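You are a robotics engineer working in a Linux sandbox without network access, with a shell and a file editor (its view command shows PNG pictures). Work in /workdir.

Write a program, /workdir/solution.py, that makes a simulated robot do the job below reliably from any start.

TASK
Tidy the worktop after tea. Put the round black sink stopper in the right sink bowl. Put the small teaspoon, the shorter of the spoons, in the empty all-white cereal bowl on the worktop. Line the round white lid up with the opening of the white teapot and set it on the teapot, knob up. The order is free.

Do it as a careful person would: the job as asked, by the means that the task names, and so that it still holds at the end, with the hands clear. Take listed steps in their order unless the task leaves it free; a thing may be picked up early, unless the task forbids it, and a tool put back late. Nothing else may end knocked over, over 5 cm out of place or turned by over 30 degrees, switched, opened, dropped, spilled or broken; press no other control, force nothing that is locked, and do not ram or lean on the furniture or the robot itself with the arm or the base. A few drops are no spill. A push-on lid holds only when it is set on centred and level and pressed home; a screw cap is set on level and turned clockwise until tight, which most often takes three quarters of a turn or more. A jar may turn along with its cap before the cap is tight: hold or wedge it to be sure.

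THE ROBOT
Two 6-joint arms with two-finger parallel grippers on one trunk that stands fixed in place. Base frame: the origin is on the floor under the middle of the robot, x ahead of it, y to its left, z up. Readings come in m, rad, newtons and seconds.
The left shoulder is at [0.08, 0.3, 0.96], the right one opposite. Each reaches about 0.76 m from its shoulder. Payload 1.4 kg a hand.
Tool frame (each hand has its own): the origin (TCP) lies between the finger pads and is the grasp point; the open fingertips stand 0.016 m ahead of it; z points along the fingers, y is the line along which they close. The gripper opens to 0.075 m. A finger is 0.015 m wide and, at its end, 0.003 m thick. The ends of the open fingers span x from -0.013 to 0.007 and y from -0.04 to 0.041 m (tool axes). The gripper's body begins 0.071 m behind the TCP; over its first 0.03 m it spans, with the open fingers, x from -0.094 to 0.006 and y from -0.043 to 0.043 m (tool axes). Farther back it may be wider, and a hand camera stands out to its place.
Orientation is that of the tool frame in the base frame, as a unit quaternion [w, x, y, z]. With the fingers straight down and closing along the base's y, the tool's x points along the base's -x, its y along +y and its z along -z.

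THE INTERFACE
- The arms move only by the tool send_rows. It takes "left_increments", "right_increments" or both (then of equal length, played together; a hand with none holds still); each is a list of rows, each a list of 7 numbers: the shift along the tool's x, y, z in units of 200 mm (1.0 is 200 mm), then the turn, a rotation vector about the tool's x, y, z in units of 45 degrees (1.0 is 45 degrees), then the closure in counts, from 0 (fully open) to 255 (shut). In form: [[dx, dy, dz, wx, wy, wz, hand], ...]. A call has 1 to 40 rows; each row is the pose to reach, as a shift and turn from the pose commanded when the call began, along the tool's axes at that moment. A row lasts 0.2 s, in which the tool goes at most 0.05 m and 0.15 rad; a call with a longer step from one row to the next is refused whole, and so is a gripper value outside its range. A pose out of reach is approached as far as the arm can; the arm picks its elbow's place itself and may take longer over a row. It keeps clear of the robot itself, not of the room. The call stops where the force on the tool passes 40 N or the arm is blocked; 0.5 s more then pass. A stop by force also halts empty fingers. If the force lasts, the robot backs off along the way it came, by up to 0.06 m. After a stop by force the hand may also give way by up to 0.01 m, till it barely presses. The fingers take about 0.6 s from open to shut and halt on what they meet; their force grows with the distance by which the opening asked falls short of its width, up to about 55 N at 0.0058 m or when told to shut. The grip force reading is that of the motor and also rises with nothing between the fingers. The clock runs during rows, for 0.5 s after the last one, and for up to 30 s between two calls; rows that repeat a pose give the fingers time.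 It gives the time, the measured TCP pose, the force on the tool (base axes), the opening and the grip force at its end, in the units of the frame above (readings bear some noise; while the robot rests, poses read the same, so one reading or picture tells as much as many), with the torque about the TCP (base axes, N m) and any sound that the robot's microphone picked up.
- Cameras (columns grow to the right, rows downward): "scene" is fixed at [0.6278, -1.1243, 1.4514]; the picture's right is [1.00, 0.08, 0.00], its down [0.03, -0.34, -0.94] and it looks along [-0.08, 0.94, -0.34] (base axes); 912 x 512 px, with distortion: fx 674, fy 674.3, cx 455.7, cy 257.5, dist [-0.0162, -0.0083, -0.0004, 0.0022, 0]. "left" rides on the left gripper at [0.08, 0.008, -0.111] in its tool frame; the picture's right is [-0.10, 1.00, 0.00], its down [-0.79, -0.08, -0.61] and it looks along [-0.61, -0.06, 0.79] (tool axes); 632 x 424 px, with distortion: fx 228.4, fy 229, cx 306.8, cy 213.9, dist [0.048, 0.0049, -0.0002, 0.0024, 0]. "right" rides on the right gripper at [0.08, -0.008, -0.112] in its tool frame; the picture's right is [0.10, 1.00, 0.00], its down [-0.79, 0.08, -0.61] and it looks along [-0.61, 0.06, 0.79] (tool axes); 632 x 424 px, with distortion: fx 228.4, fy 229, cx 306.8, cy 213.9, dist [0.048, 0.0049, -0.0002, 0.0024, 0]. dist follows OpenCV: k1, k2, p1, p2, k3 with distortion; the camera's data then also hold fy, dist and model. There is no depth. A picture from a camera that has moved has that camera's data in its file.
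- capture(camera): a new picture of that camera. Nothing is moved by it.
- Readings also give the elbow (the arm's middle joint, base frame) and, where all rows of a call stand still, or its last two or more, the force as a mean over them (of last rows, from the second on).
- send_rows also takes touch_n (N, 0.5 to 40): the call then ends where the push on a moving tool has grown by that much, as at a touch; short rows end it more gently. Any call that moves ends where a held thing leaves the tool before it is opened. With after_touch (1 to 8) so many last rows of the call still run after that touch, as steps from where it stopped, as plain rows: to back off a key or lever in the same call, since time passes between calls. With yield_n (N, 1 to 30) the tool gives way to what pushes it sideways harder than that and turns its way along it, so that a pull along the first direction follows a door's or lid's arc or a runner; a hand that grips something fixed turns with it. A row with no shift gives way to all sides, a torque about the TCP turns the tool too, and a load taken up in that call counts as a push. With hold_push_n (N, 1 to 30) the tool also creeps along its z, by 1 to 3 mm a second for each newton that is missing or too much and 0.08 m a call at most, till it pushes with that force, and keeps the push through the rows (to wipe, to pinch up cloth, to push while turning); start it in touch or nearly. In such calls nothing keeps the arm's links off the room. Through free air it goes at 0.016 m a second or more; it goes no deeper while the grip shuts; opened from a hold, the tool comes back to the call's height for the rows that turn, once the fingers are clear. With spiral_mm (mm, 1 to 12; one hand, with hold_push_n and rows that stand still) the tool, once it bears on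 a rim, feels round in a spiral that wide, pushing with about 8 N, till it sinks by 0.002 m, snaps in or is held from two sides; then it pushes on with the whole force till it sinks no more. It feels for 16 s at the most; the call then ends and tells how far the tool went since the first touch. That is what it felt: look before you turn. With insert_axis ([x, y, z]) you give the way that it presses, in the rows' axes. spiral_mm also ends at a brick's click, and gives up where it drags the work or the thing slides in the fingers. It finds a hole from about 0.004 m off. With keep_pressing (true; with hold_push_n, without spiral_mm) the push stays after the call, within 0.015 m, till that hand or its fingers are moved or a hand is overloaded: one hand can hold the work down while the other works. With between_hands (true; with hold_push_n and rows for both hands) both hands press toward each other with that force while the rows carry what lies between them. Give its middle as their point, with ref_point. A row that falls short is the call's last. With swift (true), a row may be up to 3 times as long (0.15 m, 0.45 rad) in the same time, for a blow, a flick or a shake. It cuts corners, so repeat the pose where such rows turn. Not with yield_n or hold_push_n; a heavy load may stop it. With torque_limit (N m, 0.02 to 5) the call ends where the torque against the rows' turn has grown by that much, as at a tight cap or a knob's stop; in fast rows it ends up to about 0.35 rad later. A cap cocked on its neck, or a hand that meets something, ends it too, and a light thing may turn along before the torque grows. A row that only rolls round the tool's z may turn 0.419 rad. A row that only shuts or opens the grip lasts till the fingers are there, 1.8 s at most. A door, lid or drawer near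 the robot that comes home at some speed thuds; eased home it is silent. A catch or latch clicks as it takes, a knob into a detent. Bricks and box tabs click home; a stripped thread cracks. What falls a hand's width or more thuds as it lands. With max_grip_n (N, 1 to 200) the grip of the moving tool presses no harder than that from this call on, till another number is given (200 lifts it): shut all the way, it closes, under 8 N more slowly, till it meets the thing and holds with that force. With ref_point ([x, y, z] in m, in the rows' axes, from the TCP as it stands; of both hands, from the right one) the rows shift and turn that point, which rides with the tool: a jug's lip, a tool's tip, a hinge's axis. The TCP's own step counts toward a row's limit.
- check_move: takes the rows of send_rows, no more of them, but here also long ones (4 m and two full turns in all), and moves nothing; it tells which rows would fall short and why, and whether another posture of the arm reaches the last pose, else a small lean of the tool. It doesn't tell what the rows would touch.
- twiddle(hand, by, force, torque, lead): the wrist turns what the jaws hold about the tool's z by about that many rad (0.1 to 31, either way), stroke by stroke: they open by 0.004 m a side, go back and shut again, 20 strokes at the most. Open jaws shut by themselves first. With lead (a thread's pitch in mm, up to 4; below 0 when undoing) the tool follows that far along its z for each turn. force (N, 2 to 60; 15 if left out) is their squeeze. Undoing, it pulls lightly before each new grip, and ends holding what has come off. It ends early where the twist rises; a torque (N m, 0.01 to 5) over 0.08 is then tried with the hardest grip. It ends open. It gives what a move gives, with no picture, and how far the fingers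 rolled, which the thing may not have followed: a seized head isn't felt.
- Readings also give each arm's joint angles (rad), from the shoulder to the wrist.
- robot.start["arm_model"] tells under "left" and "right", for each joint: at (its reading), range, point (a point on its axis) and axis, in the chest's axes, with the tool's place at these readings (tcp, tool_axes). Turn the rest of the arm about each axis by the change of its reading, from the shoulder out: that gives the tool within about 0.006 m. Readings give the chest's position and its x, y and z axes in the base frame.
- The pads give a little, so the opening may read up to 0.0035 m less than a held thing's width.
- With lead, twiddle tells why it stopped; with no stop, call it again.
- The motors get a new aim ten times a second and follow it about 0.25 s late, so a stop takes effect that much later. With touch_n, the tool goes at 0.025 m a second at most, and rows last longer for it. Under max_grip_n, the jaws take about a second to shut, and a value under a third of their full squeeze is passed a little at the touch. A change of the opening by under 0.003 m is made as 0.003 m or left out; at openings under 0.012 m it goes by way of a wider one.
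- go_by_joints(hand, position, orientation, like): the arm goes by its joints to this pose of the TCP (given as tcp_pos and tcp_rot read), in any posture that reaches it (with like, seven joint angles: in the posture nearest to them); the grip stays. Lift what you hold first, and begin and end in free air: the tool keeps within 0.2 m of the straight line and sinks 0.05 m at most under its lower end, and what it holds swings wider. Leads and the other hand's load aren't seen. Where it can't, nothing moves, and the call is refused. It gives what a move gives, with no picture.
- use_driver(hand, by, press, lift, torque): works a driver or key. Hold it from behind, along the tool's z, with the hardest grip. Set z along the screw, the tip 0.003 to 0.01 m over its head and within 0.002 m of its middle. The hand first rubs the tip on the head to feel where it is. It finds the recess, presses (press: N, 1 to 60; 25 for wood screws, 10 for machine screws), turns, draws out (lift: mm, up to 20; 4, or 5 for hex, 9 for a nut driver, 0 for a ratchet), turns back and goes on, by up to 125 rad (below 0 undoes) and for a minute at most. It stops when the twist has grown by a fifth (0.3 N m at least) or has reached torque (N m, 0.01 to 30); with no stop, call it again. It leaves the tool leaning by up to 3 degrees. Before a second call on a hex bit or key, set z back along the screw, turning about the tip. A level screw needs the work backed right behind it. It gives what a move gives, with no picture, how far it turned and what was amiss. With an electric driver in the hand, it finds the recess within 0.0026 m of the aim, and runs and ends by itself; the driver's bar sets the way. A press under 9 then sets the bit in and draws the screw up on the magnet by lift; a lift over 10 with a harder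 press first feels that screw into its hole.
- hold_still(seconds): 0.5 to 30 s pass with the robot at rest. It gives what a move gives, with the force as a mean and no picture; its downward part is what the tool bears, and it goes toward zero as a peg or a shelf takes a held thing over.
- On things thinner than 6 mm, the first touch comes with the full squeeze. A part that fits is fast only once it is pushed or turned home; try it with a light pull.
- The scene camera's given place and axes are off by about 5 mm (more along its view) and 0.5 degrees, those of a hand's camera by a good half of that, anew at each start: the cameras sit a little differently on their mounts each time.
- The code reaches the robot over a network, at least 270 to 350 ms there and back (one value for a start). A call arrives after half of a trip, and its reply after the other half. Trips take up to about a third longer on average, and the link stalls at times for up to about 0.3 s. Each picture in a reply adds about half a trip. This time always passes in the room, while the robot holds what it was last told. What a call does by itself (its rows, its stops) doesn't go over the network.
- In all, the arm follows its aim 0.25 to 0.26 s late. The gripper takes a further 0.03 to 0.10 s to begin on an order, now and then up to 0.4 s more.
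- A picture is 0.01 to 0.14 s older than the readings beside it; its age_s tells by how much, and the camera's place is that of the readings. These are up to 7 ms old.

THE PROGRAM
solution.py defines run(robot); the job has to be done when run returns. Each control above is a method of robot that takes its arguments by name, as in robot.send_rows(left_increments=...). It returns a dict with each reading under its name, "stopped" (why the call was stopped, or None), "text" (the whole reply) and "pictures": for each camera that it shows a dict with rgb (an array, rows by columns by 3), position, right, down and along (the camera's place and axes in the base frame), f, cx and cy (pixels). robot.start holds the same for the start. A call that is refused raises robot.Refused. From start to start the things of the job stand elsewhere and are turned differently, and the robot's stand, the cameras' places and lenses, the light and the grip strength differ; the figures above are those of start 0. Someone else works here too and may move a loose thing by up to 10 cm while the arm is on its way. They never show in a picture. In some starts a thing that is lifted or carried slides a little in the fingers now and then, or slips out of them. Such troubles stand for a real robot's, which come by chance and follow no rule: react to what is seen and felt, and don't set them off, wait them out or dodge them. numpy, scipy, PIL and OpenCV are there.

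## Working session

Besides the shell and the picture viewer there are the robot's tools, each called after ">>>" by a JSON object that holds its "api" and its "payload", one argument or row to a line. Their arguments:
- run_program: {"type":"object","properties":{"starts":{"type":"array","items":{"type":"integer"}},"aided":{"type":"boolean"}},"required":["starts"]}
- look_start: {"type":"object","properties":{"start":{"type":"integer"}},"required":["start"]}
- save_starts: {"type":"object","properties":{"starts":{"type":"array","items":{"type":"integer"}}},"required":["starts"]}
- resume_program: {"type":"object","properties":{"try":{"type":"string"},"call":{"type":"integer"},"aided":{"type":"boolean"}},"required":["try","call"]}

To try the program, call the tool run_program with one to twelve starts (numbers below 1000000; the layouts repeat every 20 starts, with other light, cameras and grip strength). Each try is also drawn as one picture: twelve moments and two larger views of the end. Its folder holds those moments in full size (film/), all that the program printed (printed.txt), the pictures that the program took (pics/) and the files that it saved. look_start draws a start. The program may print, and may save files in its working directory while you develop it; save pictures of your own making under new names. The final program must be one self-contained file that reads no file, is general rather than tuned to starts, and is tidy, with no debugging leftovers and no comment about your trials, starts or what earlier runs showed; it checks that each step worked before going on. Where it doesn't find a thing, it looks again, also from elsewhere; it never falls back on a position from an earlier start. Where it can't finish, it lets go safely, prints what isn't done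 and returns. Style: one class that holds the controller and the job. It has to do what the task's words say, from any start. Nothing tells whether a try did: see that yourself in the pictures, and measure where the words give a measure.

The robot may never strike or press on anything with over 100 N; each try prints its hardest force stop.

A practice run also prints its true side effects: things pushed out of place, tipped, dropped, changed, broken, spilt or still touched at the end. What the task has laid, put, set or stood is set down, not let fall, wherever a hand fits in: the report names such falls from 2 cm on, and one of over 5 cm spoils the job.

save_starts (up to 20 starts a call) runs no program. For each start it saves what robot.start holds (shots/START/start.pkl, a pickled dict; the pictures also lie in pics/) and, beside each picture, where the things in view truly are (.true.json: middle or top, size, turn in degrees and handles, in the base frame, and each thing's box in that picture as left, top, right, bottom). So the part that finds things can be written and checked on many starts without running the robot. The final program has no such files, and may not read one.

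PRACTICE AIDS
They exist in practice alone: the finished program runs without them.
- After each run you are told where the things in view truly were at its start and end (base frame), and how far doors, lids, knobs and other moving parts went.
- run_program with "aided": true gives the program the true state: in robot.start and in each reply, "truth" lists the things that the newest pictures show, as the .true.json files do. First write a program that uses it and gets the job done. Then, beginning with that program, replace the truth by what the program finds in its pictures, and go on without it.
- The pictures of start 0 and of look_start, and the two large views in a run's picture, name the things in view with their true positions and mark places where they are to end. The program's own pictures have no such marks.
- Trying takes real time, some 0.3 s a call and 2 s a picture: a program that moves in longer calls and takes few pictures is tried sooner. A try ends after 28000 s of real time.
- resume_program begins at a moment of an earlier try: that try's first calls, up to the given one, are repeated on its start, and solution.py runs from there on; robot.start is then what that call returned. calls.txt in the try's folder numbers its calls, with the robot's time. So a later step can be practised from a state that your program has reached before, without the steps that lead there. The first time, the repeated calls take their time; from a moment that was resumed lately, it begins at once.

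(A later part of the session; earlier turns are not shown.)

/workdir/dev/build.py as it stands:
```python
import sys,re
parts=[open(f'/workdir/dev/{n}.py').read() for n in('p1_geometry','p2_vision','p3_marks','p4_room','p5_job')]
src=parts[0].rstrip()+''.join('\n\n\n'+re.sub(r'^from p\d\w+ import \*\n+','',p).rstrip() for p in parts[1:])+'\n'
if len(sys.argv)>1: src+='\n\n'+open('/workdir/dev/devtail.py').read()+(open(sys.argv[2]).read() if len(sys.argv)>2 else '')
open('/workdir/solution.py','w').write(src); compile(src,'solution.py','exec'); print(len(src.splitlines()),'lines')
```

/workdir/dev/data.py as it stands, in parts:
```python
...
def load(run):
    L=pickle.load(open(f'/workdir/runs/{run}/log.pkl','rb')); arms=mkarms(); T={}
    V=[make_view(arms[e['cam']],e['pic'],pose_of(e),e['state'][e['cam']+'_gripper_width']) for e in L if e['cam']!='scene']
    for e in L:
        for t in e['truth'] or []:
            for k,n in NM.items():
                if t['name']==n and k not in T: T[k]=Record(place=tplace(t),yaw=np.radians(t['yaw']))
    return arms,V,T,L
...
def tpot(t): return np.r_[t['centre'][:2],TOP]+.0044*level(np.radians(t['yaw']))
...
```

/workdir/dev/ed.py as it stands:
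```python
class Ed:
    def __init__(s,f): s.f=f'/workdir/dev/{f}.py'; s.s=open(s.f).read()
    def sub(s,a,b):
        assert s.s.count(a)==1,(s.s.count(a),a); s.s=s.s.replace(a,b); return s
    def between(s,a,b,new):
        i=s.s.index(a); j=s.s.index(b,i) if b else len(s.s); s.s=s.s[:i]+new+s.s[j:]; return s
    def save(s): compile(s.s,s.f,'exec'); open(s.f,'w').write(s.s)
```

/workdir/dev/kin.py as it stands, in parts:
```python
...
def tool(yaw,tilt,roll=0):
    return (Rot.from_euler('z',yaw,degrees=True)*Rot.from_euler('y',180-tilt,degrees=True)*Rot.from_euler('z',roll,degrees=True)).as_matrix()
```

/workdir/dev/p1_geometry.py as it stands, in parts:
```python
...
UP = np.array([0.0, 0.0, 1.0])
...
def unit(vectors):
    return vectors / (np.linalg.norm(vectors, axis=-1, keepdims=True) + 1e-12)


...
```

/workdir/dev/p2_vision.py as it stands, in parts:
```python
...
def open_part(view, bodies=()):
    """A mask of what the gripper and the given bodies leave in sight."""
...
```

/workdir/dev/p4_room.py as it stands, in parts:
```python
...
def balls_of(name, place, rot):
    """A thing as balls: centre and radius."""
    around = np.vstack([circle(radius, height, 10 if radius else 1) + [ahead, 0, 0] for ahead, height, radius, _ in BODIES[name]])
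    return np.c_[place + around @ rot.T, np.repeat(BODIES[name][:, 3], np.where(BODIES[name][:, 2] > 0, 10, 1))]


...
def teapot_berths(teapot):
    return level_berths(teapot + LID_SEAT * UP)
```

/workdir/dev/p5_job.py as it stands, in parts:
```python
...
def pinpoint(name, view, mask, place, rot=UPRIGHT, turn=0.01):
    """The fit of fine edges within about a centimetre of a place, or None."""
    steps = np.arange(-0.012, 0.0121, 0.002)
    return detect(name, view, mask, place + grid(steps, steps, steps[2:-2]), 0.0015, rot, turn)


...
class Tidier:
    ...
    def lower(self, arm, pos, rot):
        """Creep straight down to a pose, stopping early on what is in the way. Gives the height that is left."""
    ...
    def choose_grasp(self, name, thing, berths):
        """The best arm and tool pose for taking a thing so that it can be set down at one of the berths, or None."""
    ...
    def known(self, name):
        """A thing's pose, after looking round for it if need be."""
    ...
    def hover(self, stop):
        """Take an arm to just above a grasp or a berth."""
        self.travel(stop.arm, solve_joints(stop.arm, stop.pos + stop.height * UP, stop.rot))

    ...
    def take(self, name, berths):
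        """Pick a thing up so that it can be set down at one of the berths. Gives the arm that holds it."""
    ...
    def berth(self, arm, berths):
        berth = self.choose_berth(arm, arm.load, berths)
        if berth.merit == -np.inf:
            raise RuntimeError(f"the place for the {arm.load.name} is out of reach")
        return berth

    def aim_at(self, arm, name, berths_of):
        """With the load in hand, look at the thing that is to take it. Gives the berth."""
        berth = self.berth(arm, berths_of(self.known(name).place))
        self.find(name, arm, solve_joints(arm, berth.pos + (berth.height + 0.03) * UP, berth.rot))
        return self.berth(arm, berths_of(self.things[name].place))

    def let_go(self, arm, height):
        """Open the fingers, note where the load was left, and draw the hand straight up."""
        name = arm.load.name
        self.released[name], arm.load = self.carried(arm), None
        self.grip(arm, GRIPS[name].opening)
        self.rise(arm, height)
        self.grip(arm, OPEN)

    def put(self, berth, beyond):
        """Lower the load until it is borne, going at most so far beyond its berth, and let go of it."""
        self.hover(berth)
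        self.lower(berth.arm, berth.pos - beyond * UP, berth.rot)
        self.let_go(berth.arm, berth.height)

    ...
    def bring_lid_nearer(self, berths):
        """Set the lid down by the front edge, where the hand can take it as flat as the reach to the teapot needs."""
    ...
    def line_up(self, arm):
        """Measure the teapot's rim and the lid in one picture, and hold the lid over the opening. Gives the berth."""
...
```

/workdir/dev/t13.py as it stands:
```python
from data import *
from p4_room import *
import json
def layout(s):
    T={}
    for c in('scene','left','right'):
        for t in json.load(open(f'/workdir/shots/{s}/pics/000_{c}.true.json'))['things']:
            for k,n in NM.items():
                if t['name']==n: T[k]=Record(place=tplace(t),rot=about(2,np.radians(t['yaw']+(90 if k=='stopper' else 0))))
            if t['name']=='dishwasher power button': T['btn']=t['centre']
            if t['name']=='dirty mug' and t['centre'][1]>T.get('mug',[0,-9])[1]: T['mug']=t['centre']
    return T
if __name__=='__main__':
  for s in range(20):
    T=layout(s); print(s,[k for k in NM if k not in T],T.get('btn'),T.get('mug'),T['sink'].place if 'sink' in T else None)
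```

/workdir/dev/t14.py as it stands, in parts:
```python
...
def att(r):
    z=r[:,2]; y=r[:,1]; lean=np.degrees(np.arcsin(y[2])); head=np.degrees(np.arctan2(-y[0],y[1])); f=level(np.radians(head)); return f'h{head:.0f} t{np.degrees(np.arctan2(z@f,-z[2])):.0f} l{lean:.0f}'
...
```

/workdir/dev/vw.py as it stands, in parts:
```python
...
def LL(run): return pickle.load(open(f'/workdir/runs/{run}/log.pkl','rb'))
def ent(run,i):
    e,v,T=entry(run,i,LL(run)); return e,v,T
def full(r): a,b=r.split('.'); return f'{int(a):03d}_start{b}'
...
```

```bash
cd /workdir; for s in 4 2 5 7; do echo == $s; cat runs/017_start$s/trace.txt; done
```

```text
== 4
[28] survey 8 [0.667 0.276] teapot e[-9,-2,1] yaw-3 | bowl e[-10,-2,0] | lid e[-8,-1,0] | stopper e[-7,0,0] yaw-3 | spoon e[-6,-9,0] yaw-0
[30] look #8 l stopper e[-6,-2,-2] yaw-3 q0.73 d0.20
[33] look #9 l stopper e[-7,-2,-1] yaw0 q0.64 d0.18
[45] lower 12 [0.6,-0.0,2.0] push [ -4  -1 -12] F [ 4 -1  8]
[46] grip 0.002
[57] lower 8 [2.4,-0.1,31.3] push [ -9  -1 -17] F [6 0 5]
   [62] TRUTH sink stopper [0.444, 0.302, 0.918] -> [0.588, 0.316, 0.694] 165.0 0
      dish q0.79 [-2.1,2.2,0.7] tilt0.8
[66] look #11 r spoon e[-11,-3,0] yaw-0 q0.65 d0.19
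[69] look #12 r spoon e[-15,1,0] yaw2 q0.68 d0.17
[79] lower 10 [0.1,-0.6,0.4] push [ 0  0 -7] F [-5 -2  0]
[80] grip 0.0051
[84] look #13 r bowl e[-8,-3,0] q0.76 d0.26
[87] look #14 r bowl e[-9,-5,0] q0.96 d0.18
[100] lower 12 [0.9,0.2,-0.1] push [ 0 -1  4] F [4 1 1]
   [106] TRUTH teaspoon [0.647, -0.234, 1.036] -> [0.649, -0.229, 0.959] 165.0 36
[106] look #15 r bowl e[-11,-4,0] q0.92 d0.25
      filled True s0.86
[109] look #16 r lid e[-10,1,0] q0.88 d0.20
[122] lower 11 [0.2,-0.3,-0.2] push [ 0 -1 -7] F [0 0 3]
[123] grip 0.0183
   [124] STOP tidy/bring_lid/take/rise/follow/play stopped in row 9 (right hand): the held thing left the tool; the commanded pose is now the measured one []
[125] FAIL Trouble: stopped in row 9 (right hand): the held thing left the tool; the commanded pose is now the measured one.
[128] FAIL Trouble: the lid does not show on the teapot.
   [130] TRUTH teapot lid [0.451, 0.028, 0.93] -> [0.509, -0.023, 0.93] -85.0 0
[130] look #17 r lid e[-9,-3,-1] q0.66 d0.23
[132] look #18 r lid e[-10,-1,-1] q0.94 d0.20
[132] FAIL Trouble: the lid is out of reach.
[134] look #19 r lid e[-10,-1,1] q0.90 d0.19
[144] lower 8 [-0.2,-0.1,0.9] push [ 1  1 -3] F [-2 -2  0]
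[145] grip 0.0187
[153] lower 6 [1.5,1.0,8.9] push [ -5  -3 -13] F [0 0 5]
   [159] TRUTH teapot lid [0.509, -0.023, 0.93] -> [0.439, -0.015, 0.93] -85.0 0
[159] look #20 r lid e[-10,0,1] q0.99 d0.19
[169] lower 8 [0.1,-0.2,-0.6] push [ 0  0 -3] F [0 0 2]
[170] grip 0.0187
[174] look #21 r teapot e[-7,-2,0] yaw-3 q0.85 d0.30
[177] lid in hand #22 q0.74 [1.1,0.1,0.6]
      rim q0.77 [3.1,-2.6,2.3] tilt0.8
[179] lid in hand #23 q0.84 [0.3,-0.3,-0.0]
[188] lower 9 [1.2,0.0,8.1] push [ -1  -2 -20] F [-3  0  1]
   [193] TRUTH teapot lid [0.697, -0.01, 1.065] -> [0.704, -0.01, 1.039] -54.0 0
      seam q0.89 [1.6,2.0,0.8] tilt0.9
[196] end 406.7 cpu 22 pics 25
== 2
[28] survey 8 [0.673 0.182] teapot e[0,4,1] yaw0 | bowl e[1,5,0] | lid e[0,3,0] | stopper e[-1,3,0] yaw1 | spoon e[0,9,0] yaw1
[30] look #8 l stopper e[-2,3,-1] yaw-2 q0.82 d0.21
[33] look #9 l stopper e[-2,1,-1] yaw-5 q0.83 d0.19
[43] lower 10 [-0.4,-0.3,4.1] push [ 0  1 -9] F [ 4 -2  5]
[44] grip 0.002
[55] lower 8 [1.0,-0.0,25.1] push [ -4   2 -18] F [ 6 -2  4]
   [60] TRUTH sink stopper [0.432, 0.053, 0.918] -> [0.605, 0.134, 0.694] -165.0 0
      dish q0.94 [0.1,-5.9,-3.8] tilt0.7
[64] look #11 r spoon e[-2,5,0] yaw2 q0.67 d0.21
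[67] look #12 r spoon e[-1,8,0] yaw0 q0.64 d0.17
[79] lower 12 [-0.3,0.0,1.1] push [1 1 0] F [5 2 3]
[80] grip 0.002
[85] look #13 r bowl e[2,5,2] q0.82 d0.26
[88] look #14 r bowl e[2,2,2] q0.96 d0.16
[103] lower 14 [-0.3,-0.0,-1.2] push [ 1  0 -6] F [-2  0  1]
   [108] TRUTH teaspoon [0.72, -0.275, 1.026] -> [0.727, -0.275, 0.957] 177.0 34
[108] look #15 r bowl e[2,4,2] q0.69 d0.28
      filled True s0.85
[110] look #16 r lid e[-1,2,0] q0.94 d0.19
[120] lower 8 [-0.4,-0.6,0.7] push [ 0 -1 -3] F [0 0 2]
[121] grip 0.0184
[125] look #17 r teapot e[2,3,1] yaw0 q0.79 d0.32
[128] lid in hand #18 q0.79 [-0.8,0.7,1.2]
      rim q0.77 [2.6,0.1,-0.2] tilt0.7
[130] lid in hand #19 q0.75 [0.1,-0.3,-0.4]
[137] lower 7 [-0.3,-0.2,11.0] push [ 2 -1 -8] F [-4  0  0]
   [142] TRUTH teapot lid [0.706, -0.097, 1.072] -> [0.707, -0.092, 1.039] 85.0 0
      seam q0.89 [0.9,-0.9,1.6] tilt1.3
[144] end 318.5 cpu 22 pics 21
== 5
[28] survey 8 [0.67  0.282] teapot e[-5,3,1] yaw0 | bowl e[-4,3,0] | lid e[-4,3,0] | stopper e[-5,5,0] yaw2 | spoon e[-4,2,0] yaw-4
[30] look #8 l stopper e[-5,6,-2] yaw-1 q0.79 d0.20
[33] look #9 l stopper e[-6,5,-1] yaw2 q0.68 d0.19
[43] lower 10 [-0.1,-0.2,4.0] push [  0   1 -11] F [3 0 7]
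[44] grip 0.0019
[56] lower 9 [-0.1,0.5,25.7] push [-10   0 -27] F [-9  1  8]
   [61] TRUTH sink stopper [0.437, 0.317, 0.918] -> [0.589, 0.234, 0.694] 15.0 0
      dish q0.93 [-0.3,-4.9,1.6] tilt0.7
[65] look #11 r spoon e[-1,1,0] yaw-0 q0.62 d0.19
[68] look #12 r spoon MISSED
[76] lower 8 [0.4,0.1,0.7] push [-2  0 -5] F [0 0 2]
[77] grip 0.0051
[81] look #13 r bowl e[-3,2,1] q0.92 d0.24
[84] look #14 r bowl e[-3,2,1] q0.96 d0.22
[96] lower 11 [-1.4,0.2,-0.2] push [1 1 5] F [3 1 1]
   [102] TRUTH teaspoon [0.608, -0.22, 1.04] -> [0.594, -0.213, 0.957] -18.0 37
[102] look #15 r bowl e[-4,2,1] q0.95 d0.27
      filled True s0.85
[106] look #16 l lid e[-4,1,3] q0.87 d0.21
[118] lower 10 [-0.3,0.6,-1.1] push [ 1  0 -4] F [0 1 2]
[119] grip 0.0186
[123] look #17 l teapot e[-4,5,2] yaw0 q0.75 d0.30
[126] lid in hand #18 q0.78 [-0.3,0.4,-0.7]
      rim q0.74 [4.6,0.8,1.9] tilt0.8
[128] lid in hand #19 q0.79 [-0.0,-0.5,0.1]
[134] lower 6 [-0.2,0.8,10.0] push [  2   3 -14] F [-6  3 -1]
   [139] TRUTH teapot lid [0.697, -0.011, 1.063] -> [0.703, -0.007, 1.039] 108.0 0
      seam q0.88 [-0.1,3.9,0.1] tilt0.7
[142] end 312.7 cpu 19 pics 21
== 7
[28] survey 8 [0.669 0.277] teapot e[-6,-1,1] yaw0 | bowl e[-6,-2,0] | lid e[-6,-1,0] | stopper e[-5,0,0] yaw-8 | spoon e[-10,-3,0] yaw-2
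[30] look #8 l stopper e[-5,0,-1] yaw-5 q0.72 d0.18
[33] look #9 l stopper e[-4,0,-1] yaw-2 q0.63 d0.19
[44] lower 11 [0.5,0.2,3.8] push [ -2   0 -12] F [3 0 7]
[45] grip 0.0019
[57] lower 9 [0.8,-0.1,26.5] push [ -7   1 -23] F [-5  0  7]
   [62] TRUTH sink stopper [0.428, 0.187, 0.918] -> [0.59, 0.316, 0.694] -15.0 0
      dish q0.92 [-2.1,1.9,2.2] tilt0.3
[66] look #11 r spoon e[-11,-4,0] yaw1 q0.55 d0.21
[69] look #12 r spoon e[-16,-11,0] yaw3 q0.54 d0.17
[79] lower 10 [0.0,-0.2,0.7] push [-1  1 -6] F [ 0 -2  3]
[80] grip 0.0046
[84] look #13 r bowl e[-4,-4,1] q0.84 d0.28
[86] look #14 r bowl e[-4,-4,1] q0.90 d0.17
[96] lower 9 [-0.3,-0.3,-1.0] push [1 1 8] F [9 1 2]
   [101] TRUTH teaspoon [0.688, -0.171, 1.04] -> [0.691, -0.173, 0.96] -151.0 37
[101] look #15 r bowl e[-4,-3,2] q0.68 d0.27
      filled True s0.84
[103] look #16 r lid e[-7,-2,1] q0.83 d0.20
[115] lower 10 [0.1,-0.2,-0.3] push [ 0 -1 -5] F [-1  0  2]
[116] grip 0.0186
[120] look #17 r teapot e[-5,-1,1] yaw0 q0.75 d0.31
[123] lid in hand #18 q0.73 [-0.5,-0.2,-0.3]
      rim q0.79 [2.0,-1.3,0.7] tilt0.7
[125] lid in hand #19 q0.80 [0.5,0.2,0.0]
[137] lower 12 [0.8,0.8,9.8] push [ -4  -3 -24] F [ 0 -1  1]
   [138] STOP tidy/bring_lid/let_go/grip/grip/play None [('right hand out of reach, approached as far as the arm can', "row 1 (row 1: the arm can't take that pose from this posture; short by 0.0 m and 0.087 rad)")]
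   [143] TRUTH teapot lid [0.692, 0.018, 1.066] -> [0.696, 0.024, 1.039] 90.0 0
      seam q1.00 [2.9,0.1,1.6] tilt1.2
[146] end 313.2 cpu 20 pics 21
```

```bash
cd /workdir/dev; cat t22.py; cat > t32.py <<'E'
from vw import *
import p2_vision
def rows(runs):
    for r in runs:
        L=LL(full(r))
        for i,e in enumerate(L):
            if e['tag'].endswith('line_up/peep') and e['load']:
                e,v,T=ent(full(r),i); ld=e['load']
                u=pinpoint('underside',v,open_part(v),v.tcp+v.tool@ld.place,v.tool@ld.rot,.1)
                balls=balls_of('lid',ld.place,ld.rot); m=open_part(v,[v.tcp+(balls[:,None,:3]+balls[:,None,3:]*np.r_[np.eye(3),-np.eye(3)]).reshape(-1,3)@v.tool.T])
                rim=pinpoint('rim',v,m,e['things']['teapot'].place)
                if not(u and rim and 'lid' in T and 'teapot' in T): print(r,i,'miss'); continue
                est=rim.place+.11*UP-u.place; tl=np.array(T['lid']['centre'])-.02*u.rot[:,2]; tru=tpot(T['teapot'])+.1092*UP-tl
                f=unit((rim.place-v.pos)*[1,1,0]); R=np.array([f,np.cross(UP,f),UP])
                yield r,i,R@(est-tru)*1e3,np.linalg.norm((rim.place-v.pos)[:2]),np.linalg.norm(u.place-v.pos),rim.quality,u.quality
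if __name__=='__main__':
    A=list(rows(sys.argv[1:]))
    for a in A: print(a[0],a[1],a[2].round(1),*np.round(a[3:],3))
    E=np.array([a[2] for a in A]); print(E.mean(0),E.std(0))
E
python t32.py 16.6 16.13 16.17 16.19 17.2 17.4 17.5 17.7; python - <<'E'
import pickle
L=pickle.load(open('/workdir/runs/017_start7/log.pkl','rb'))
for i in (18,20): print([t for t in L[i]['truth'] if 'teapot' in t['name']])
E
```

```text
from t21 import *
for run in [r.split('/')[-1] for n in sys.argv[1:] for r in sorted(glob.glob(f'/workdir/runs/0{n}_*'))]:
    print(run); ld=None
    for i,e in enumerate(LL(run)):
        if not e['tag'].startswith('fit_lid') or e['tag'].endswith('look'): continue
        e,v,T=ent(run,i); m=open_part(v); tl=np.array(T['lid']['centre']); out=''
        if e['load']:
            p,R=v.tcp+v.tool@e['load'].place,v.tool@e['load'].rot
            g=local('underside',v,m,p,R,.1,np.arange(-.006,.0061,.002)); out=f'carried {((p+.02*R[:,2]-tl)*1e3).round(1)} fit q{g.quality:.2f} {((g.place+.02*g.rot[:,2]-tl)*1e3).round(1)}'
        else:
            ARCS['seam']=np.array([[.0412,.0095,.0015,1,-1.5,1.5]]); p=e['placed']['lid'].place
            g=local('seam',v,m,p,zs=(-.002,0,.002)); out=f'placed {((p+.02*UP-tl)*1e3).round(1)} fit q{g.quality:.2f} {((g.place+.02*UP-tl)*1e3).round(1)}'
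        print(i,e['tag'][8:],tl,T['lid']['tilt'],v.motors.round(2),out)
16.6 17 [ 1.5 -2.4 -0.1] 0.181 0.127 0.704 0.756
16.13 35 [ 2.5  0.3 -0.5] 0.188 0.128 0.808 0.761
16.17 20 [ 3.3 -1.  -0.2] 0.187 0.131 0.739 0.767
16.17 22 [ 2.7 -1.2 -0.2] 0.183 0.131 0.751 0.812
16.19 19 [ 1.2 -0.8 -0.1] 0.194 0.136 0.773 0.743
17.2 18 [ 2.3 -1.  -0.1] 0.188 0.129 0.768 0.793
17.4 22 [ 1.4 -0.5 -0.4] 0.182 0.124 0.772 0.741
17.5 18 [ 3.5  0.7 -0.3] 0.191 0.131 0.741 0.782
17.7 18 [ 1.6  0.9 -0.6] 0.191 0.133 0.795 0.73
[ 2.227 -0.557 -0.268] [0.795 0.976 0.183]
[{'name': 'teapot lid', 'centre': [0.646, -0.005, 1.095], 'size': [0.086, 0.086, 0.04], 'yaw': 91.0, 'tilt': 11, 'foot_top_z': [1.065, 1.126], 'handles': [[0.648, -0.004, 1.111]]}, {'name': 'teapot', 'centre': [0.688, 0.022, 0.969], 'size': [0.253, 0.14, 0.119], 'yaw': 9.0, 'tilt': 0, 'foot_top_z': [0.91, 1.029], 'handles': [[0.808, 0.042, 0.978]]}]
[{'name': 'teapot lid', 'centre': [0.696, 0.024, 1.039], 'size': [0.086, 0.086, 0.04], 'yaw': 90.0, 'tilt': 0, 'foot_top_z': [1.019, 1.059], 'handles': [[0.696, 0.024, 1.055]]}, {'name': 'teapot', 'centre': [0.691, 0.022, 0.969], 'size': [0.253, 0.14, 0.119], 'yaw': 12.0, 'tilt': 0, 'foot_top_z': [0.91, 1.029], 'handles': [[0.809, 0.046, 0.978]]}]
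```

```bash
cd /workdir/dev; python - <<'E'
from ed import Ed
Ed('p2_vision').sub('"rim": np.array([[.0416, .1162, -.0027, -1, -1.5, 1.5], [.0408, .1162, .0027, 1, 1.2, 5.08]])','"rim": np.array([[.0411, .1162, -.0027, -1, -1.5, 1.5], [.0403, .1162, .0027, 1, 1.2, 5.08]])').save()
Ed('p5_job').sub("return self.put(berth, 0.002)","return self.put(berth, 0.004)").sub("if np.linalg.norm(seam.place - seat) < 0.005 and seam.rot[2, 2] > np.cos(0.06):","if (abs(seam.place - seat) < [.008, .008, .0035]).all() and seam.rot[2, 2] > np.cos(0.06):").save()
E
python t32.py 16.6 16.13 16.17 16.19 17.2 17.4 17.5 17.7 | tail -1
cat > patch_cock.py <<'E'
import os
OFF={0:[.007,0,0],1:[-.007,0,0],2:[0,.007,0],3:[0,-.008,0]}[int(os.getcwd().split('start')[-1])%4]
class Dev(Dev):
    first=True
    def tidy(s,name,*a): return super().tidy(name,*a) if name=='lid' else True
    def bring_lid(s):
        if not s.first: return super().bring_lid()
        berths = teapot_berths(s.known("teapot").place)
        if not s.choose_grasp("lid", s.known("lid"), berths): s.bring_lid_nearer(berths)
        arm = s.take("lid", berths); s.aim_at(arm, "teapot", teapot_berths); berth=s.line_up(arm); s.first=False
        berth.pos=berth.pos+OFF; s.hover(berth); s.lower(arm,berth.pos+.007*UP,berth.rot); s.let_go(arm,berth.height)
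E
python build.py dev patch_cock.py
```

```text
[-0.014 -0.533  0.116] [0.773 1.02  0.2  ]
1344 lines
```

>>> {"api": "run_program", "payload": {
  "starts": [8,9,10,11],
  "aided": true
}}

```text
start 8: the program ran to its end; ended at 585 s after 252 calls; force stops 0; side effects: none; picture: runs/018_start8/film.png
truly, at the start (base frame, m): sink stopper middle [0.431, 0.184, 0.918], turned 134.0 degrees; teaspoon middle [0.515, -0.164, 0.917], turned -92.0 degrees; cereal bowl middle [0.66, -0.201, 0.944], turned 94.0 degrees; teapot lid middle [0.457, -0.025, 0.93], turned 9.0 degrees; teapot middle [0.696, -0.01, 0.969], turned 0.0 degrees; dishwasher program dial middle [0.39, -0.221, 0.777], turned to 0.0 degrees (shut 0.0, open 240.0); dishwasher power button middle [0.399, -0.163, 0.771], slid to -0.0 (shut 0.0, open 0.002); dishwasher start button middle [0.399, -0.499, 0.771], slid to -0.0 (shut 0.0, open 0.002); dirty mug middle [0.53, -0.518, 0.957], turned -90.0 degrees; right sink cupboard door middle [0.411, 0.219, 0.495], turned to 0.0 degrees (shut 0.0, open 100.0); dirty mug middle [0.51, -0.668, 0.957], turned -90.0 degrees; dirty fork middle [0.672, -0.49, 0.921], turned -86.0 degrees; dishwasher door middle [0.436, -0.261, 0.467], turned to -0.0 degrees (shut 0.0, open 88.0)
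truly, at the end (base frame, m): sink stopper middle [0.431, 0.184, 0.918], turned 134.0 degrees; right sink bowl top [0.675, 0.277, 0.686], turned -90.0 degrees; teaspoon middle [0.515, -0.164, 0.917], turned -92.0 degrees; cereal bowl middle [0.66, -0.201, 0.944], turned 94.0 degrees; teapot lid middle [0.704, -0.011, 1.041], turned 26.0 degrees; teapot middle [0.696, -0.01, 0.969], turned 0.0 degrees; dirty mug middle [0.53, -0.518, 0.957], turned -90.0 degrees; dishwasher start button middle [0.399, -0.499, 0.771], slid to -0.0 (shut 0.0, open 0.002); dishwasher program dial middle [0.39, -0.221, 0.777], turned to 0.0 degrees (shut 0.0, open 240.0); dishwasher power button middle [0.399, -0.163, 0.771], slid to -0.0 (shut 0.0, open 0.002); dirty mug middle [0.51, -0.668, 0.957], turned -90.0 degrees
truly, parts that move: dishwasher program dial turns from 0 (shut) to 240 (open) degrees: 0 at the start, 0 to 0 on the way, 0 at the end; dishwasher power button slides from 0 (shut) to 2 (open) mm: -0 at the start, -0 to -0 on the way, -0 at the end; dishwasher start button slides from 0 (shut) to 2 (open) mm: -0 at the start, -0 to -0 on the way, -0 at the end; right sink cupboard door turns from 0 (shut) to 100 (open) degrees: 0 at the start, 0 to 0 on the way, 0 at the end; dishwasher door turns from 0 (shut) to 88 (open) degrees: -0 at the start, -0 to -0 on the way, -0 at the end; tap spout turns from -50 (shut) to 50 (open) degrees: 50 at the start, 50 to 50 on the way, 50 at the end; disposer button slides from 0 (shut) to 6 (open) mm: -0 at the start, -0 to -0 on the way, -0 at the end; soap pump slides from 0 (shut) to 14 (open) mm: -0 at the start, -0 to -0 on the way, -0 at the end
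Trouble: stopped in row 11 (right hand): the held thing left the tool; the commanded pose is now the measured one.
Trouble: the lid does not show on the teapot.
Trouble: the lid does not show on the teapot.
Trouble: the lid was not found.
Trouble: the lid was not found.
Trouble: the lid was not found.
Not done: the lid is not on the teapot.

start 9: the program ran to its end; ended at 147 s after 61 calls; force stops 0; side effects: none; picture: runs/018_start9/film.png
truly, at the start (base frame, m): sink stopper middle [0.368, 0.083, 0.918], turned -172.0 degrees; teaspoon middle [0.393, -0.267, 0.917], turned -166.0 degrees; cereal bowl middle [0.585, -0.313, 0.944], turned -59.0 degrees; teapot lid middle [0.368, -0.164, 0.93], turned 89.0 degrees; teapot middle [0.642, -0.069, 0.969], turned -5.0 degrees; dirty mug middle [0.48, -0.618, 0.957], turned -90.0 degrees; dishwasher program dial middle [0.34, -0.321, 0.777], turned to 0.0 degrees (shut 0.0, open 240.0); dishwasher start button middle [0.349, -0.599, 0.771], slid to -0.0 (shut 0.0, open 0.002); dishwasher power button middle [0.349, -0.263, 0.771], slid to -0.0 (shut 0.0, open 0.002); dirty mug middle [0.46, -0.768, 0.957], turned -90.0 degrees; dirty fork middle [0.622, -0.59, 0.921], turned -86.0 degrees; white bowl middle [0.537, 0.515, 0.723], turned -90.0 degrees
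truly, at the end (base frame, m): sink stopper middle [0.368, 0.083, 0.918], turned -172.0 degrees; right sink bowl top [0.625, 0.177, 0.686], turned -90.0 degrees; teaspoon middle [0.393, -0.267, 0.917], turned -166.0 degrees; cereal bowl middle [0.585, -0.313, 0.944], turned -59.0 degrees; teapot lid middle [0.644, -0.067, 1.039], turned 144.0 degrees; teapot middle [0.642, -0.069, 0.969], turned -5.0 degrees; dishwasher program dial middle [0.34, -0.321, 0.777], turned to 0.0 degrees (shut 0.0, open 240.0); dishwasher power button middle [0.349, -0.263, 0.771], slid to -0.0 (shut 0.0, open 0.002); dirty mug middle [0.48, -0.618, 0.957], turned -90.0 degrees; dishwasher start button middle [0.349, -0.599, 0.771], slid to -0.0 (shut 0.0, open 0.002)
truly, parts that move: dishwasher program dial turns from 0 (shut) to 240 (open) degrees: 0 at the start, 0 to 0 on the way, 0 at the end; dishwasher start button slides from 0 (shut) to 2 (open) mm: -0 at the start, -0 to -0 on the way, -0 at the end; dishwasher power button slides from 0 (shut) to 2 (open) mm: -0 at the start, -0 to -0 on the way, -0 at the end; disposer button slides from 0 (shut) to 6 (open) mm: -0 at the start, -0 to -0 on the way, -0 at the end; tap spout turns from -50 (shut) to 50 (open) degrees: 50 at the start, 50 to 50 on the way, 50 at the end; tap lever turns from 0 (shut) to 30 (open) degrees: 0 at the start, 0 to 0 on the way, 0 at the end; soap pump slides from 0 (shut) to 14 (open) mm: -0 at the start, -0 to -0 on the way, -0 at the end; tap heat knob turns from 0 (shut) to 60 (open) degrees: 0 at the start, 0 to 0 on the way, 0 at the end
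Done.

start 10: the program ran to its end; ended at 155 s after 66 calls; force stops 0; side effects: none; picture: runs/018_start10/film.png
truly, at the start (base frame, m): sink stopper middle [0.421, 0.276, 0.918], turned -163.0 degrees; teaspoon middle [0.452, -0.228, 0.917], turned -119.0 degrees; cereal bowl middle [0.646, -0.27, 0.944], turned 82.0 degrees; teapot lid middle [0.445, -0.005, 0.93], turned -161.0 degrees; teapot middle [0.739, -0.061, 0.969], turned 176.0 degrees; dishwasher program dial middle [0.39, -0.271, 0.777], turned to 0.0 degrees (shut 0.0, open 240.0); dishwasher start button middle [0.399, -0.549, 0.771], slid to -0.0 (shut 0.0, open 0.002); dirty mug middle [0.53, -0.568, 0.957], turned -90.0 degrees; right sink cupboard door middle [0.411, 0.169, 0.495], turned to 0.0 degrees (shut 0.0, open 100.0); dishwasher door middle [0.436, -0.311, 0.467], turned to -0.0 degrees (shut 0.0, open 88.0)
truly, at the end (base frame, m): sink stopper middle [0.421, 0.276, 0.918], turned -163.0 degrees; right sink bowl top [0.675, 0.227, 0.686], turned -90.0 degrees; teaspoon middle [0.452, -0.228, 0.917], turned -119.0 degrees; cereal bowl middle [0.646, -0.27, 0.944], turned 82.0 degrees; teapot lid middle [0.736, -0.062, 1.039], turned 177.0 degrees; teapot middle [0.738, -0.061, 0.969], turned 176.0 degrees; dishwasher program dial middle [0.39, -0.271, 0.777], turned to 0.0 degrees (shut 0.0, open 240.0); dirty mug middle [0.53, -0.568, 0.957], turned -90.0 degrees; dishwasher power button middle [0.399, -0.213, 0.771], slid to -0.0 (shut 0.0, open 0.002); dishwasher start button middle [0.399, -0.549, 0.771], slid to -0.0 (shut 0.0, open 0.002); dirty mug middle [0.51, -0.718, 0.957], turned -90.0 degrees
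truly, parts that move: dishwasher program dial turns from 0 (shut) to 240 (open) degrees: 0 at the start, 0 to 0 on the way, 0 at the end; dishwasher start button slides from 0 (shut) to 2 (open) mm: -0 at the start, -0 to -0 on the way, -0 at the end; right sink cupboard door turns from 0 (shut) to 100 (open) degrees: 0 at the start, 0 to 0 on the way, 0 at the end; dishwasher door turns from 0 (shut) to 88 (open) degrees: -0 at the start, -0 to -0 on the way, -0 at the end; disposer button slides from 0 (shut) to 6 (open) mm: -0 at the start, -0 to -0 on the way, -0 at the end; dishwasher power button slides from 0 (shut) to 2 (open) mm: -0 at the start, -0 to -0 on the way, -0 at the end; tap spout turns from -50 (shut) to 50 (open) degrees: 50 at the start, 50 to 50 on the way, 50 at the end; soap pump slides from 0 (shut) to 14 (open) mm: -0 at the start, -0 to -0 on the way, -0 at the end
Done.

start 11: the program ran to its end; ended at 791 s after 335 calls; force stops 0; side effects: none; picture: runs/018_start11/film.png
truly, at the start (base frame, m): sink stopper middle [0.418, 0.281, 0.918], turned -171.0 degrees; teaspoon middle [0.468, -0.281, 0.917], turned -159.0 degrees; cereal bowl middle [0.65, -0.262, 0.944], turned 82.0 degrees; teapot lid middle [0.448, -0.039, 0.93], turned -86.0 degrees; teapot middle [0.696, -0.06, 0.969], turned 0.0 degrees; dishwasher program dial middle [0.39, -0.271, 0.777], turned to 0.0 degrees (shut 0.0, open 240.0); dishwasher start button middle [0.399, -0.549, 0.771], slid to -0.0 (shut 0.0, open 0.002); dirty mug middle [0.53, -0.568, 0.957], turned -90.0 degrees; left sink cupboard door middle [0.411, 0.523, 0.495], turned to 0.0 degrees (shut 0.0, open 88.0); dishwasher door middle [0.436, -0.311, 0.467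], turned to -0.0 degrees (shut 0.0, open 88.0)
truly, at the end (base frame, m): sink stopper middle [0.418, 0.281, 0.918], turned -171.0 degrees; right sink bowl top [0.675, 0.227, 0.686], turned -90.0 degrees; teaspoon middle [0.468, -0.281, 0.917], turned -159.0 degrees; cereal bowl middle [0.65, -0.262, 0.944], turned 82.0 degrees; teapot lid middle [0.699, -0.065, 1.041], turned -73.0 degrees; teapot middle [0.696, -0.06, 0.969], turned 0.0 degrees; dishwasher program dial middle [0.39, -0.271, 0.777], turned to 0.0 degrees (shut 0.0, open 240.0); dirty mug middle [0.53, -0.568, 0.957], turned -90.0 degrees; dishwasher power button middle [0.399, -0.213, 0.771], slid to -0.0 (shut 0.0, open 0.002); dishwasher start button middle [0.399, -0.549, 0.771], slid to -0.0 (shut 0.0, open 0.002); dirty mug middle [0.51, -0.718, 0.957], turned -90.0 degrees
truly, parts that move: dishwasher program dial turns from 0 (shut) to 240 (open) degrees: 0 at the start, 0 to 0 on the way, 0 at the end; dishwasher start button slides from 0 (shut) to 2 (open) mm: -0 at the start, -0 to -0 on the way, -0 at the end; left sink cupboard door turns from 0 (shut) to 88 (open) degrees: 0 at the start, 0 to 0 on the way, 0 at the end; dishwasher door turns from 0 (shut) to 88 (open) degrees: -0 at the start, -0 to -0 on the way, -0 at the end; dishwasher power button slides from 0 (shut) to 2 (open) mm: -0 at the start, -0 to -0 on the way, -0 at the end; tap spout turns from -50 (shut) to 50 (open) degrees: 50 at the start, 50 to 50 on the way, 50 at the end; tap lever turns from 0 (shut) to 30 (open) degrees: 0 at the start, 0 to 0 on the way, 0 at the end; disposer button slides from 0 (shut) to 6 (open) mm: -0 at the start, -0 to -0 on the way, -0 at the end
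Trouble: the lid does not show on the teapot.
Trouble: the lid was not found.
Trouble: the lid was not found.
Trouble: the lid was not found.
Trouble: the lid was not found.
Trouble: the lid was not found.
Not done: the lid is not on the teapot.
```

```bash
cd /workdir; for s in 8 9 10 11; do echo == $s; grep -v "locate\|not found" runs/018_start$s/trace.txt; done; cd dev; python - <<'E'
from vw import *
for r in('18.8','18.9','18.10','18.11'):
    for i,e in enumerate(LL(full(r))):
        if 'check_lid' in e['tag']: print(r,i,[(t['centre'],t['tilt']) for t in e['truth'] if t['name']=='teapot lid'])
E
```

```text
== 8
[28] survey 8 [0.67  0.282] teapot e[-2,4,1] yaw0 | bowl e[-1,4,0] | lid e[-2,3,0] | stopper e[-3,4,0] yaw-5 | spoon e[-2,-3,0] yaw1
[30] OTHER teapot e[16,11,0] yaw0 q0.50
[30] look #8 r lid e[-2,3,2] q0.94 d0.20
[40] lower 7 [-0.1,-0.2,-0.7] push [-1 -1 -4] F [-1  0  3]
[41] grip 0.0188
   [42] STOP tidy/tidy/bring_lid/take/rise/follow/play stopped in row 11 (right hand): the held thing left the tool; the commanded pose is now the measured one []
[43] FAIL Trouble: stopped in row 11 (right hand): the held thing left the tool; the commanded pose is now the measured one.
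[46] FAIL Trouble: the lid does not show on the teapot.
[49] look #9 r lid e[-2,3,1] q0.94 d0.21
[62] lower 10 [-0.4,-0.4,0.2] push [-1 -1 -4] F [0 0 0]
[63] grip 0.0185
[68] look #10 r teapot e[0,3,3] yaw0 q0.72 d0.30
[71] lid in hand #11 q0.78 [-1.3,-0.8,4.2]
      rim q0.68 [-0.6,-0.4,1.0] tilt0.8
[73] lid in hand #12 q0.72 [3.7,-0.4,1.2]
[76] lower 2 [1.2,0.7,0.4] push [-2  0  9] F [9 4 1]
   [81] TRUTH teapot lid [0.696, -0.017, 1.057] -> [0.704, -0.011, 1.041] 26.0 12
      seam q0.43 [3.7,4.0,1.0] tilt5.9
      seam q0.45 [7.6,12.3,-6.2] tilt3.1
      seam q0.46 [-0.6,-4.1,3.5] tilt6.8
[85] FAIL Trouble: the lid does not show on the teapot.
[89] look #16 r lid MISSED
[93] look #17 r lid MISSED
[252] end 585.3 cpu 25 pics 66
== 9
[26] survey 8 [0.632 0.179] teapot e[7,1,1] yaw5 | bowl e[7,0,0] | lid e[7,0,0] | stopper e[7,1,0] yaw-5 | spoon e[11,0,0] yaw-0
[28] look #8 r lid e[6,2,1] q0.92 d0.19
[38] lower 8 [-0.1,-0.9,0.6] push [ 0 -1 -3] F [-1  0  3]
[39] grip 0.0186
[43] look #9 r teapot e[6,1,-1] yaw5 q0.82 d0.30
[46] lid in hand #10 MISSED
      rim q0.69 [1.3,-3.3,3.0] tilt0.6
[48] lid in hand #11 MISSED
[54] lower 5 [-0.0,-0.3,1.3] push [ 0  2 11] F [ 1  1 -1]
   [59] TRUTH teapot lid [0.648, -0.072, 1.069] -> [0.644, -0.067, 1.039] 144.0 0
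      seam q0.87 [-0.3,3.4,-0.2] tilt1.0
[61] end 147.3 cpu 16 pics 13
== 10
[28] survey 8 [0.672 0.224] teapot e[-3,-5,1] yaw1 | bowl e[-4,-5,0] | lid e[-4,-3,0] | stopper e[-2,-2,0] yaw-5 | spoon e[-8,-7,0] yaw-2
[30] look #8 r lid e[-4,2,2] q0.94 d0.20
[42] lower 9 [-0.5,-0.8,0.5] push [ 0 -1 -4] F [0 0 2]
[43] grip 0.0186
[48] look #9 r teapot e[-3,-6,0] yaw1 q0.71 d0.32
[51] lid in hand #10 MISSED
      rim q0.69 [0.5,-3.3,2.1] tilt0.7
[53] lid in hand #11 MISSED
[58] lower 4 [1.1,-1.4,7.0] push [-6  7  4] F [ 0 -2 -2]
   [63] TRUTH teapot lid [0.741, -0.063, 1.058] -> [0.736, -0.062, 1.039] 177.0 0
      seam q0.91 [1.8,-0.3,0.3] tilt1.2
[66] end 154.7 cpu 16 pics 13
== 11
[28] survey 8 [0.667 0.226] teapot e[-8,-3,1] yaw6 | bowl e[-7,-3,0] | lid e[-7,-2,0] | stopper e[-7,-2,0] yaw0 | spoon e[-10,-2,0] yaw-2
[30] look #8 r lid e[-8,0,2] q0.94 d0.21
[41] lower 9 [-0.1,-0.3,-1.9] push [-1  0 -3] F [0 0 3]
[42] grip 0.0189
[47] look #9 r teapot e[-6,-3,1] yaw6 q0.89 d0.31
[50] lid in hand #10 q0.73 [-0.8,0.5,-0.6]
      rim q0.73 [-0.6,-2.3,0.3] tilt0.4
[52] lid in hand #11 q0.82 [-0.6,-0.4,0.3]
[58] lower 5 [-1.1,-0.7,2.0] push [-1 -1  9] F [ 0  0 -2]
   [63] TRUTH teapot lid [0.699, -0.066, 1.072] -> [0.699, -0.065, 1.041] -73.0 16
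      seam MISSED
      seam MISSED
      seam MISSED
[67] FAIL Trouble: the lid does not show on the teapot.
[70] look #15 r lid MISSED
[73] look #16 r lid MISSED
[335] end 790.6 cpu 28 pics 97
18.8 13 [([0.704, -0.011, 1.041], 12)]
18.8 14 [([0.704, -0.011, 1.041], 12)]
18.8 15 [([0.704, -0.011, 1.041], 12)]
18.9 12 [([0.644, -0.067, 1.039], 0)]
18.10 12 [([0.736, -0.062, 1.039], 0)]
18.11 12 [([0.699, -0.065, 1.041], 16)]
18.11 13 [([0.699, -0.065, 1.041], 16)]
18.11 14 [([0.699, -0.065, 1.041], 16)]
```

```bash
cd /workdir/dev; python vw.py 4 1.5 18.9:10:lid:300:240 18.9:11:lid:300:240 18.10:10:lid:300:240 18.10:11:lid:300:240 18.8:12:lid:300:240 18.8:13:lid:300:240 18.11:12:lid:300:240 18.10:12:lid:300:240; python - <<'E'
from vw import *
from t14 import att
for r in('18.8','18.9','18.10','18.11','17.2','17.4','17.5','17.7'):
    for i,e in enumerate(LL(full(r))):
        if e['tag'].endswith('line_up'): e,v,T=ent(full(r),i); print(r,i,att(v.tool),T['lid']['tilt'],e['load'].place,(v.pos-(v.tcp+v.tool@e['load'].place)))
E
```

```text
18.8 12 h40 t80 l1 2 [ 0.031 -0.001  0.013] [-0.095 -0.092 -0.025]
18.9 11 h40 t77 l-0 6 [0.033 0.    0.012] [-0.097 -0.09  -0.018]
18.10 11 h26 t80 l-0 23 [0.033 0.    0.012] [-0.111 -0.059 -0.023]
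18.11 11 h42 t80 l-0 2 [0.031 0.001 0.01 ] [-0.092 -0.093 -0.028]
17.2 19 h38 t80 l-0 2 [0.031 0.001 0.013] [-0.098 -0.08  -0.022]
17.4 23 h24 t80 l-1 3 [0.034 0.    0.011] [-0.107 -0.057 -0.024]
17.5 19 h-28 t80 l0 2 [0.032 0.    0.01 ] [-0.11   0.067 -0.026]
17.7 19 h36 t81 l-0 3 [ 0.031 -0.     0.01 ] [-0.1   -0.083 -0.028]
```

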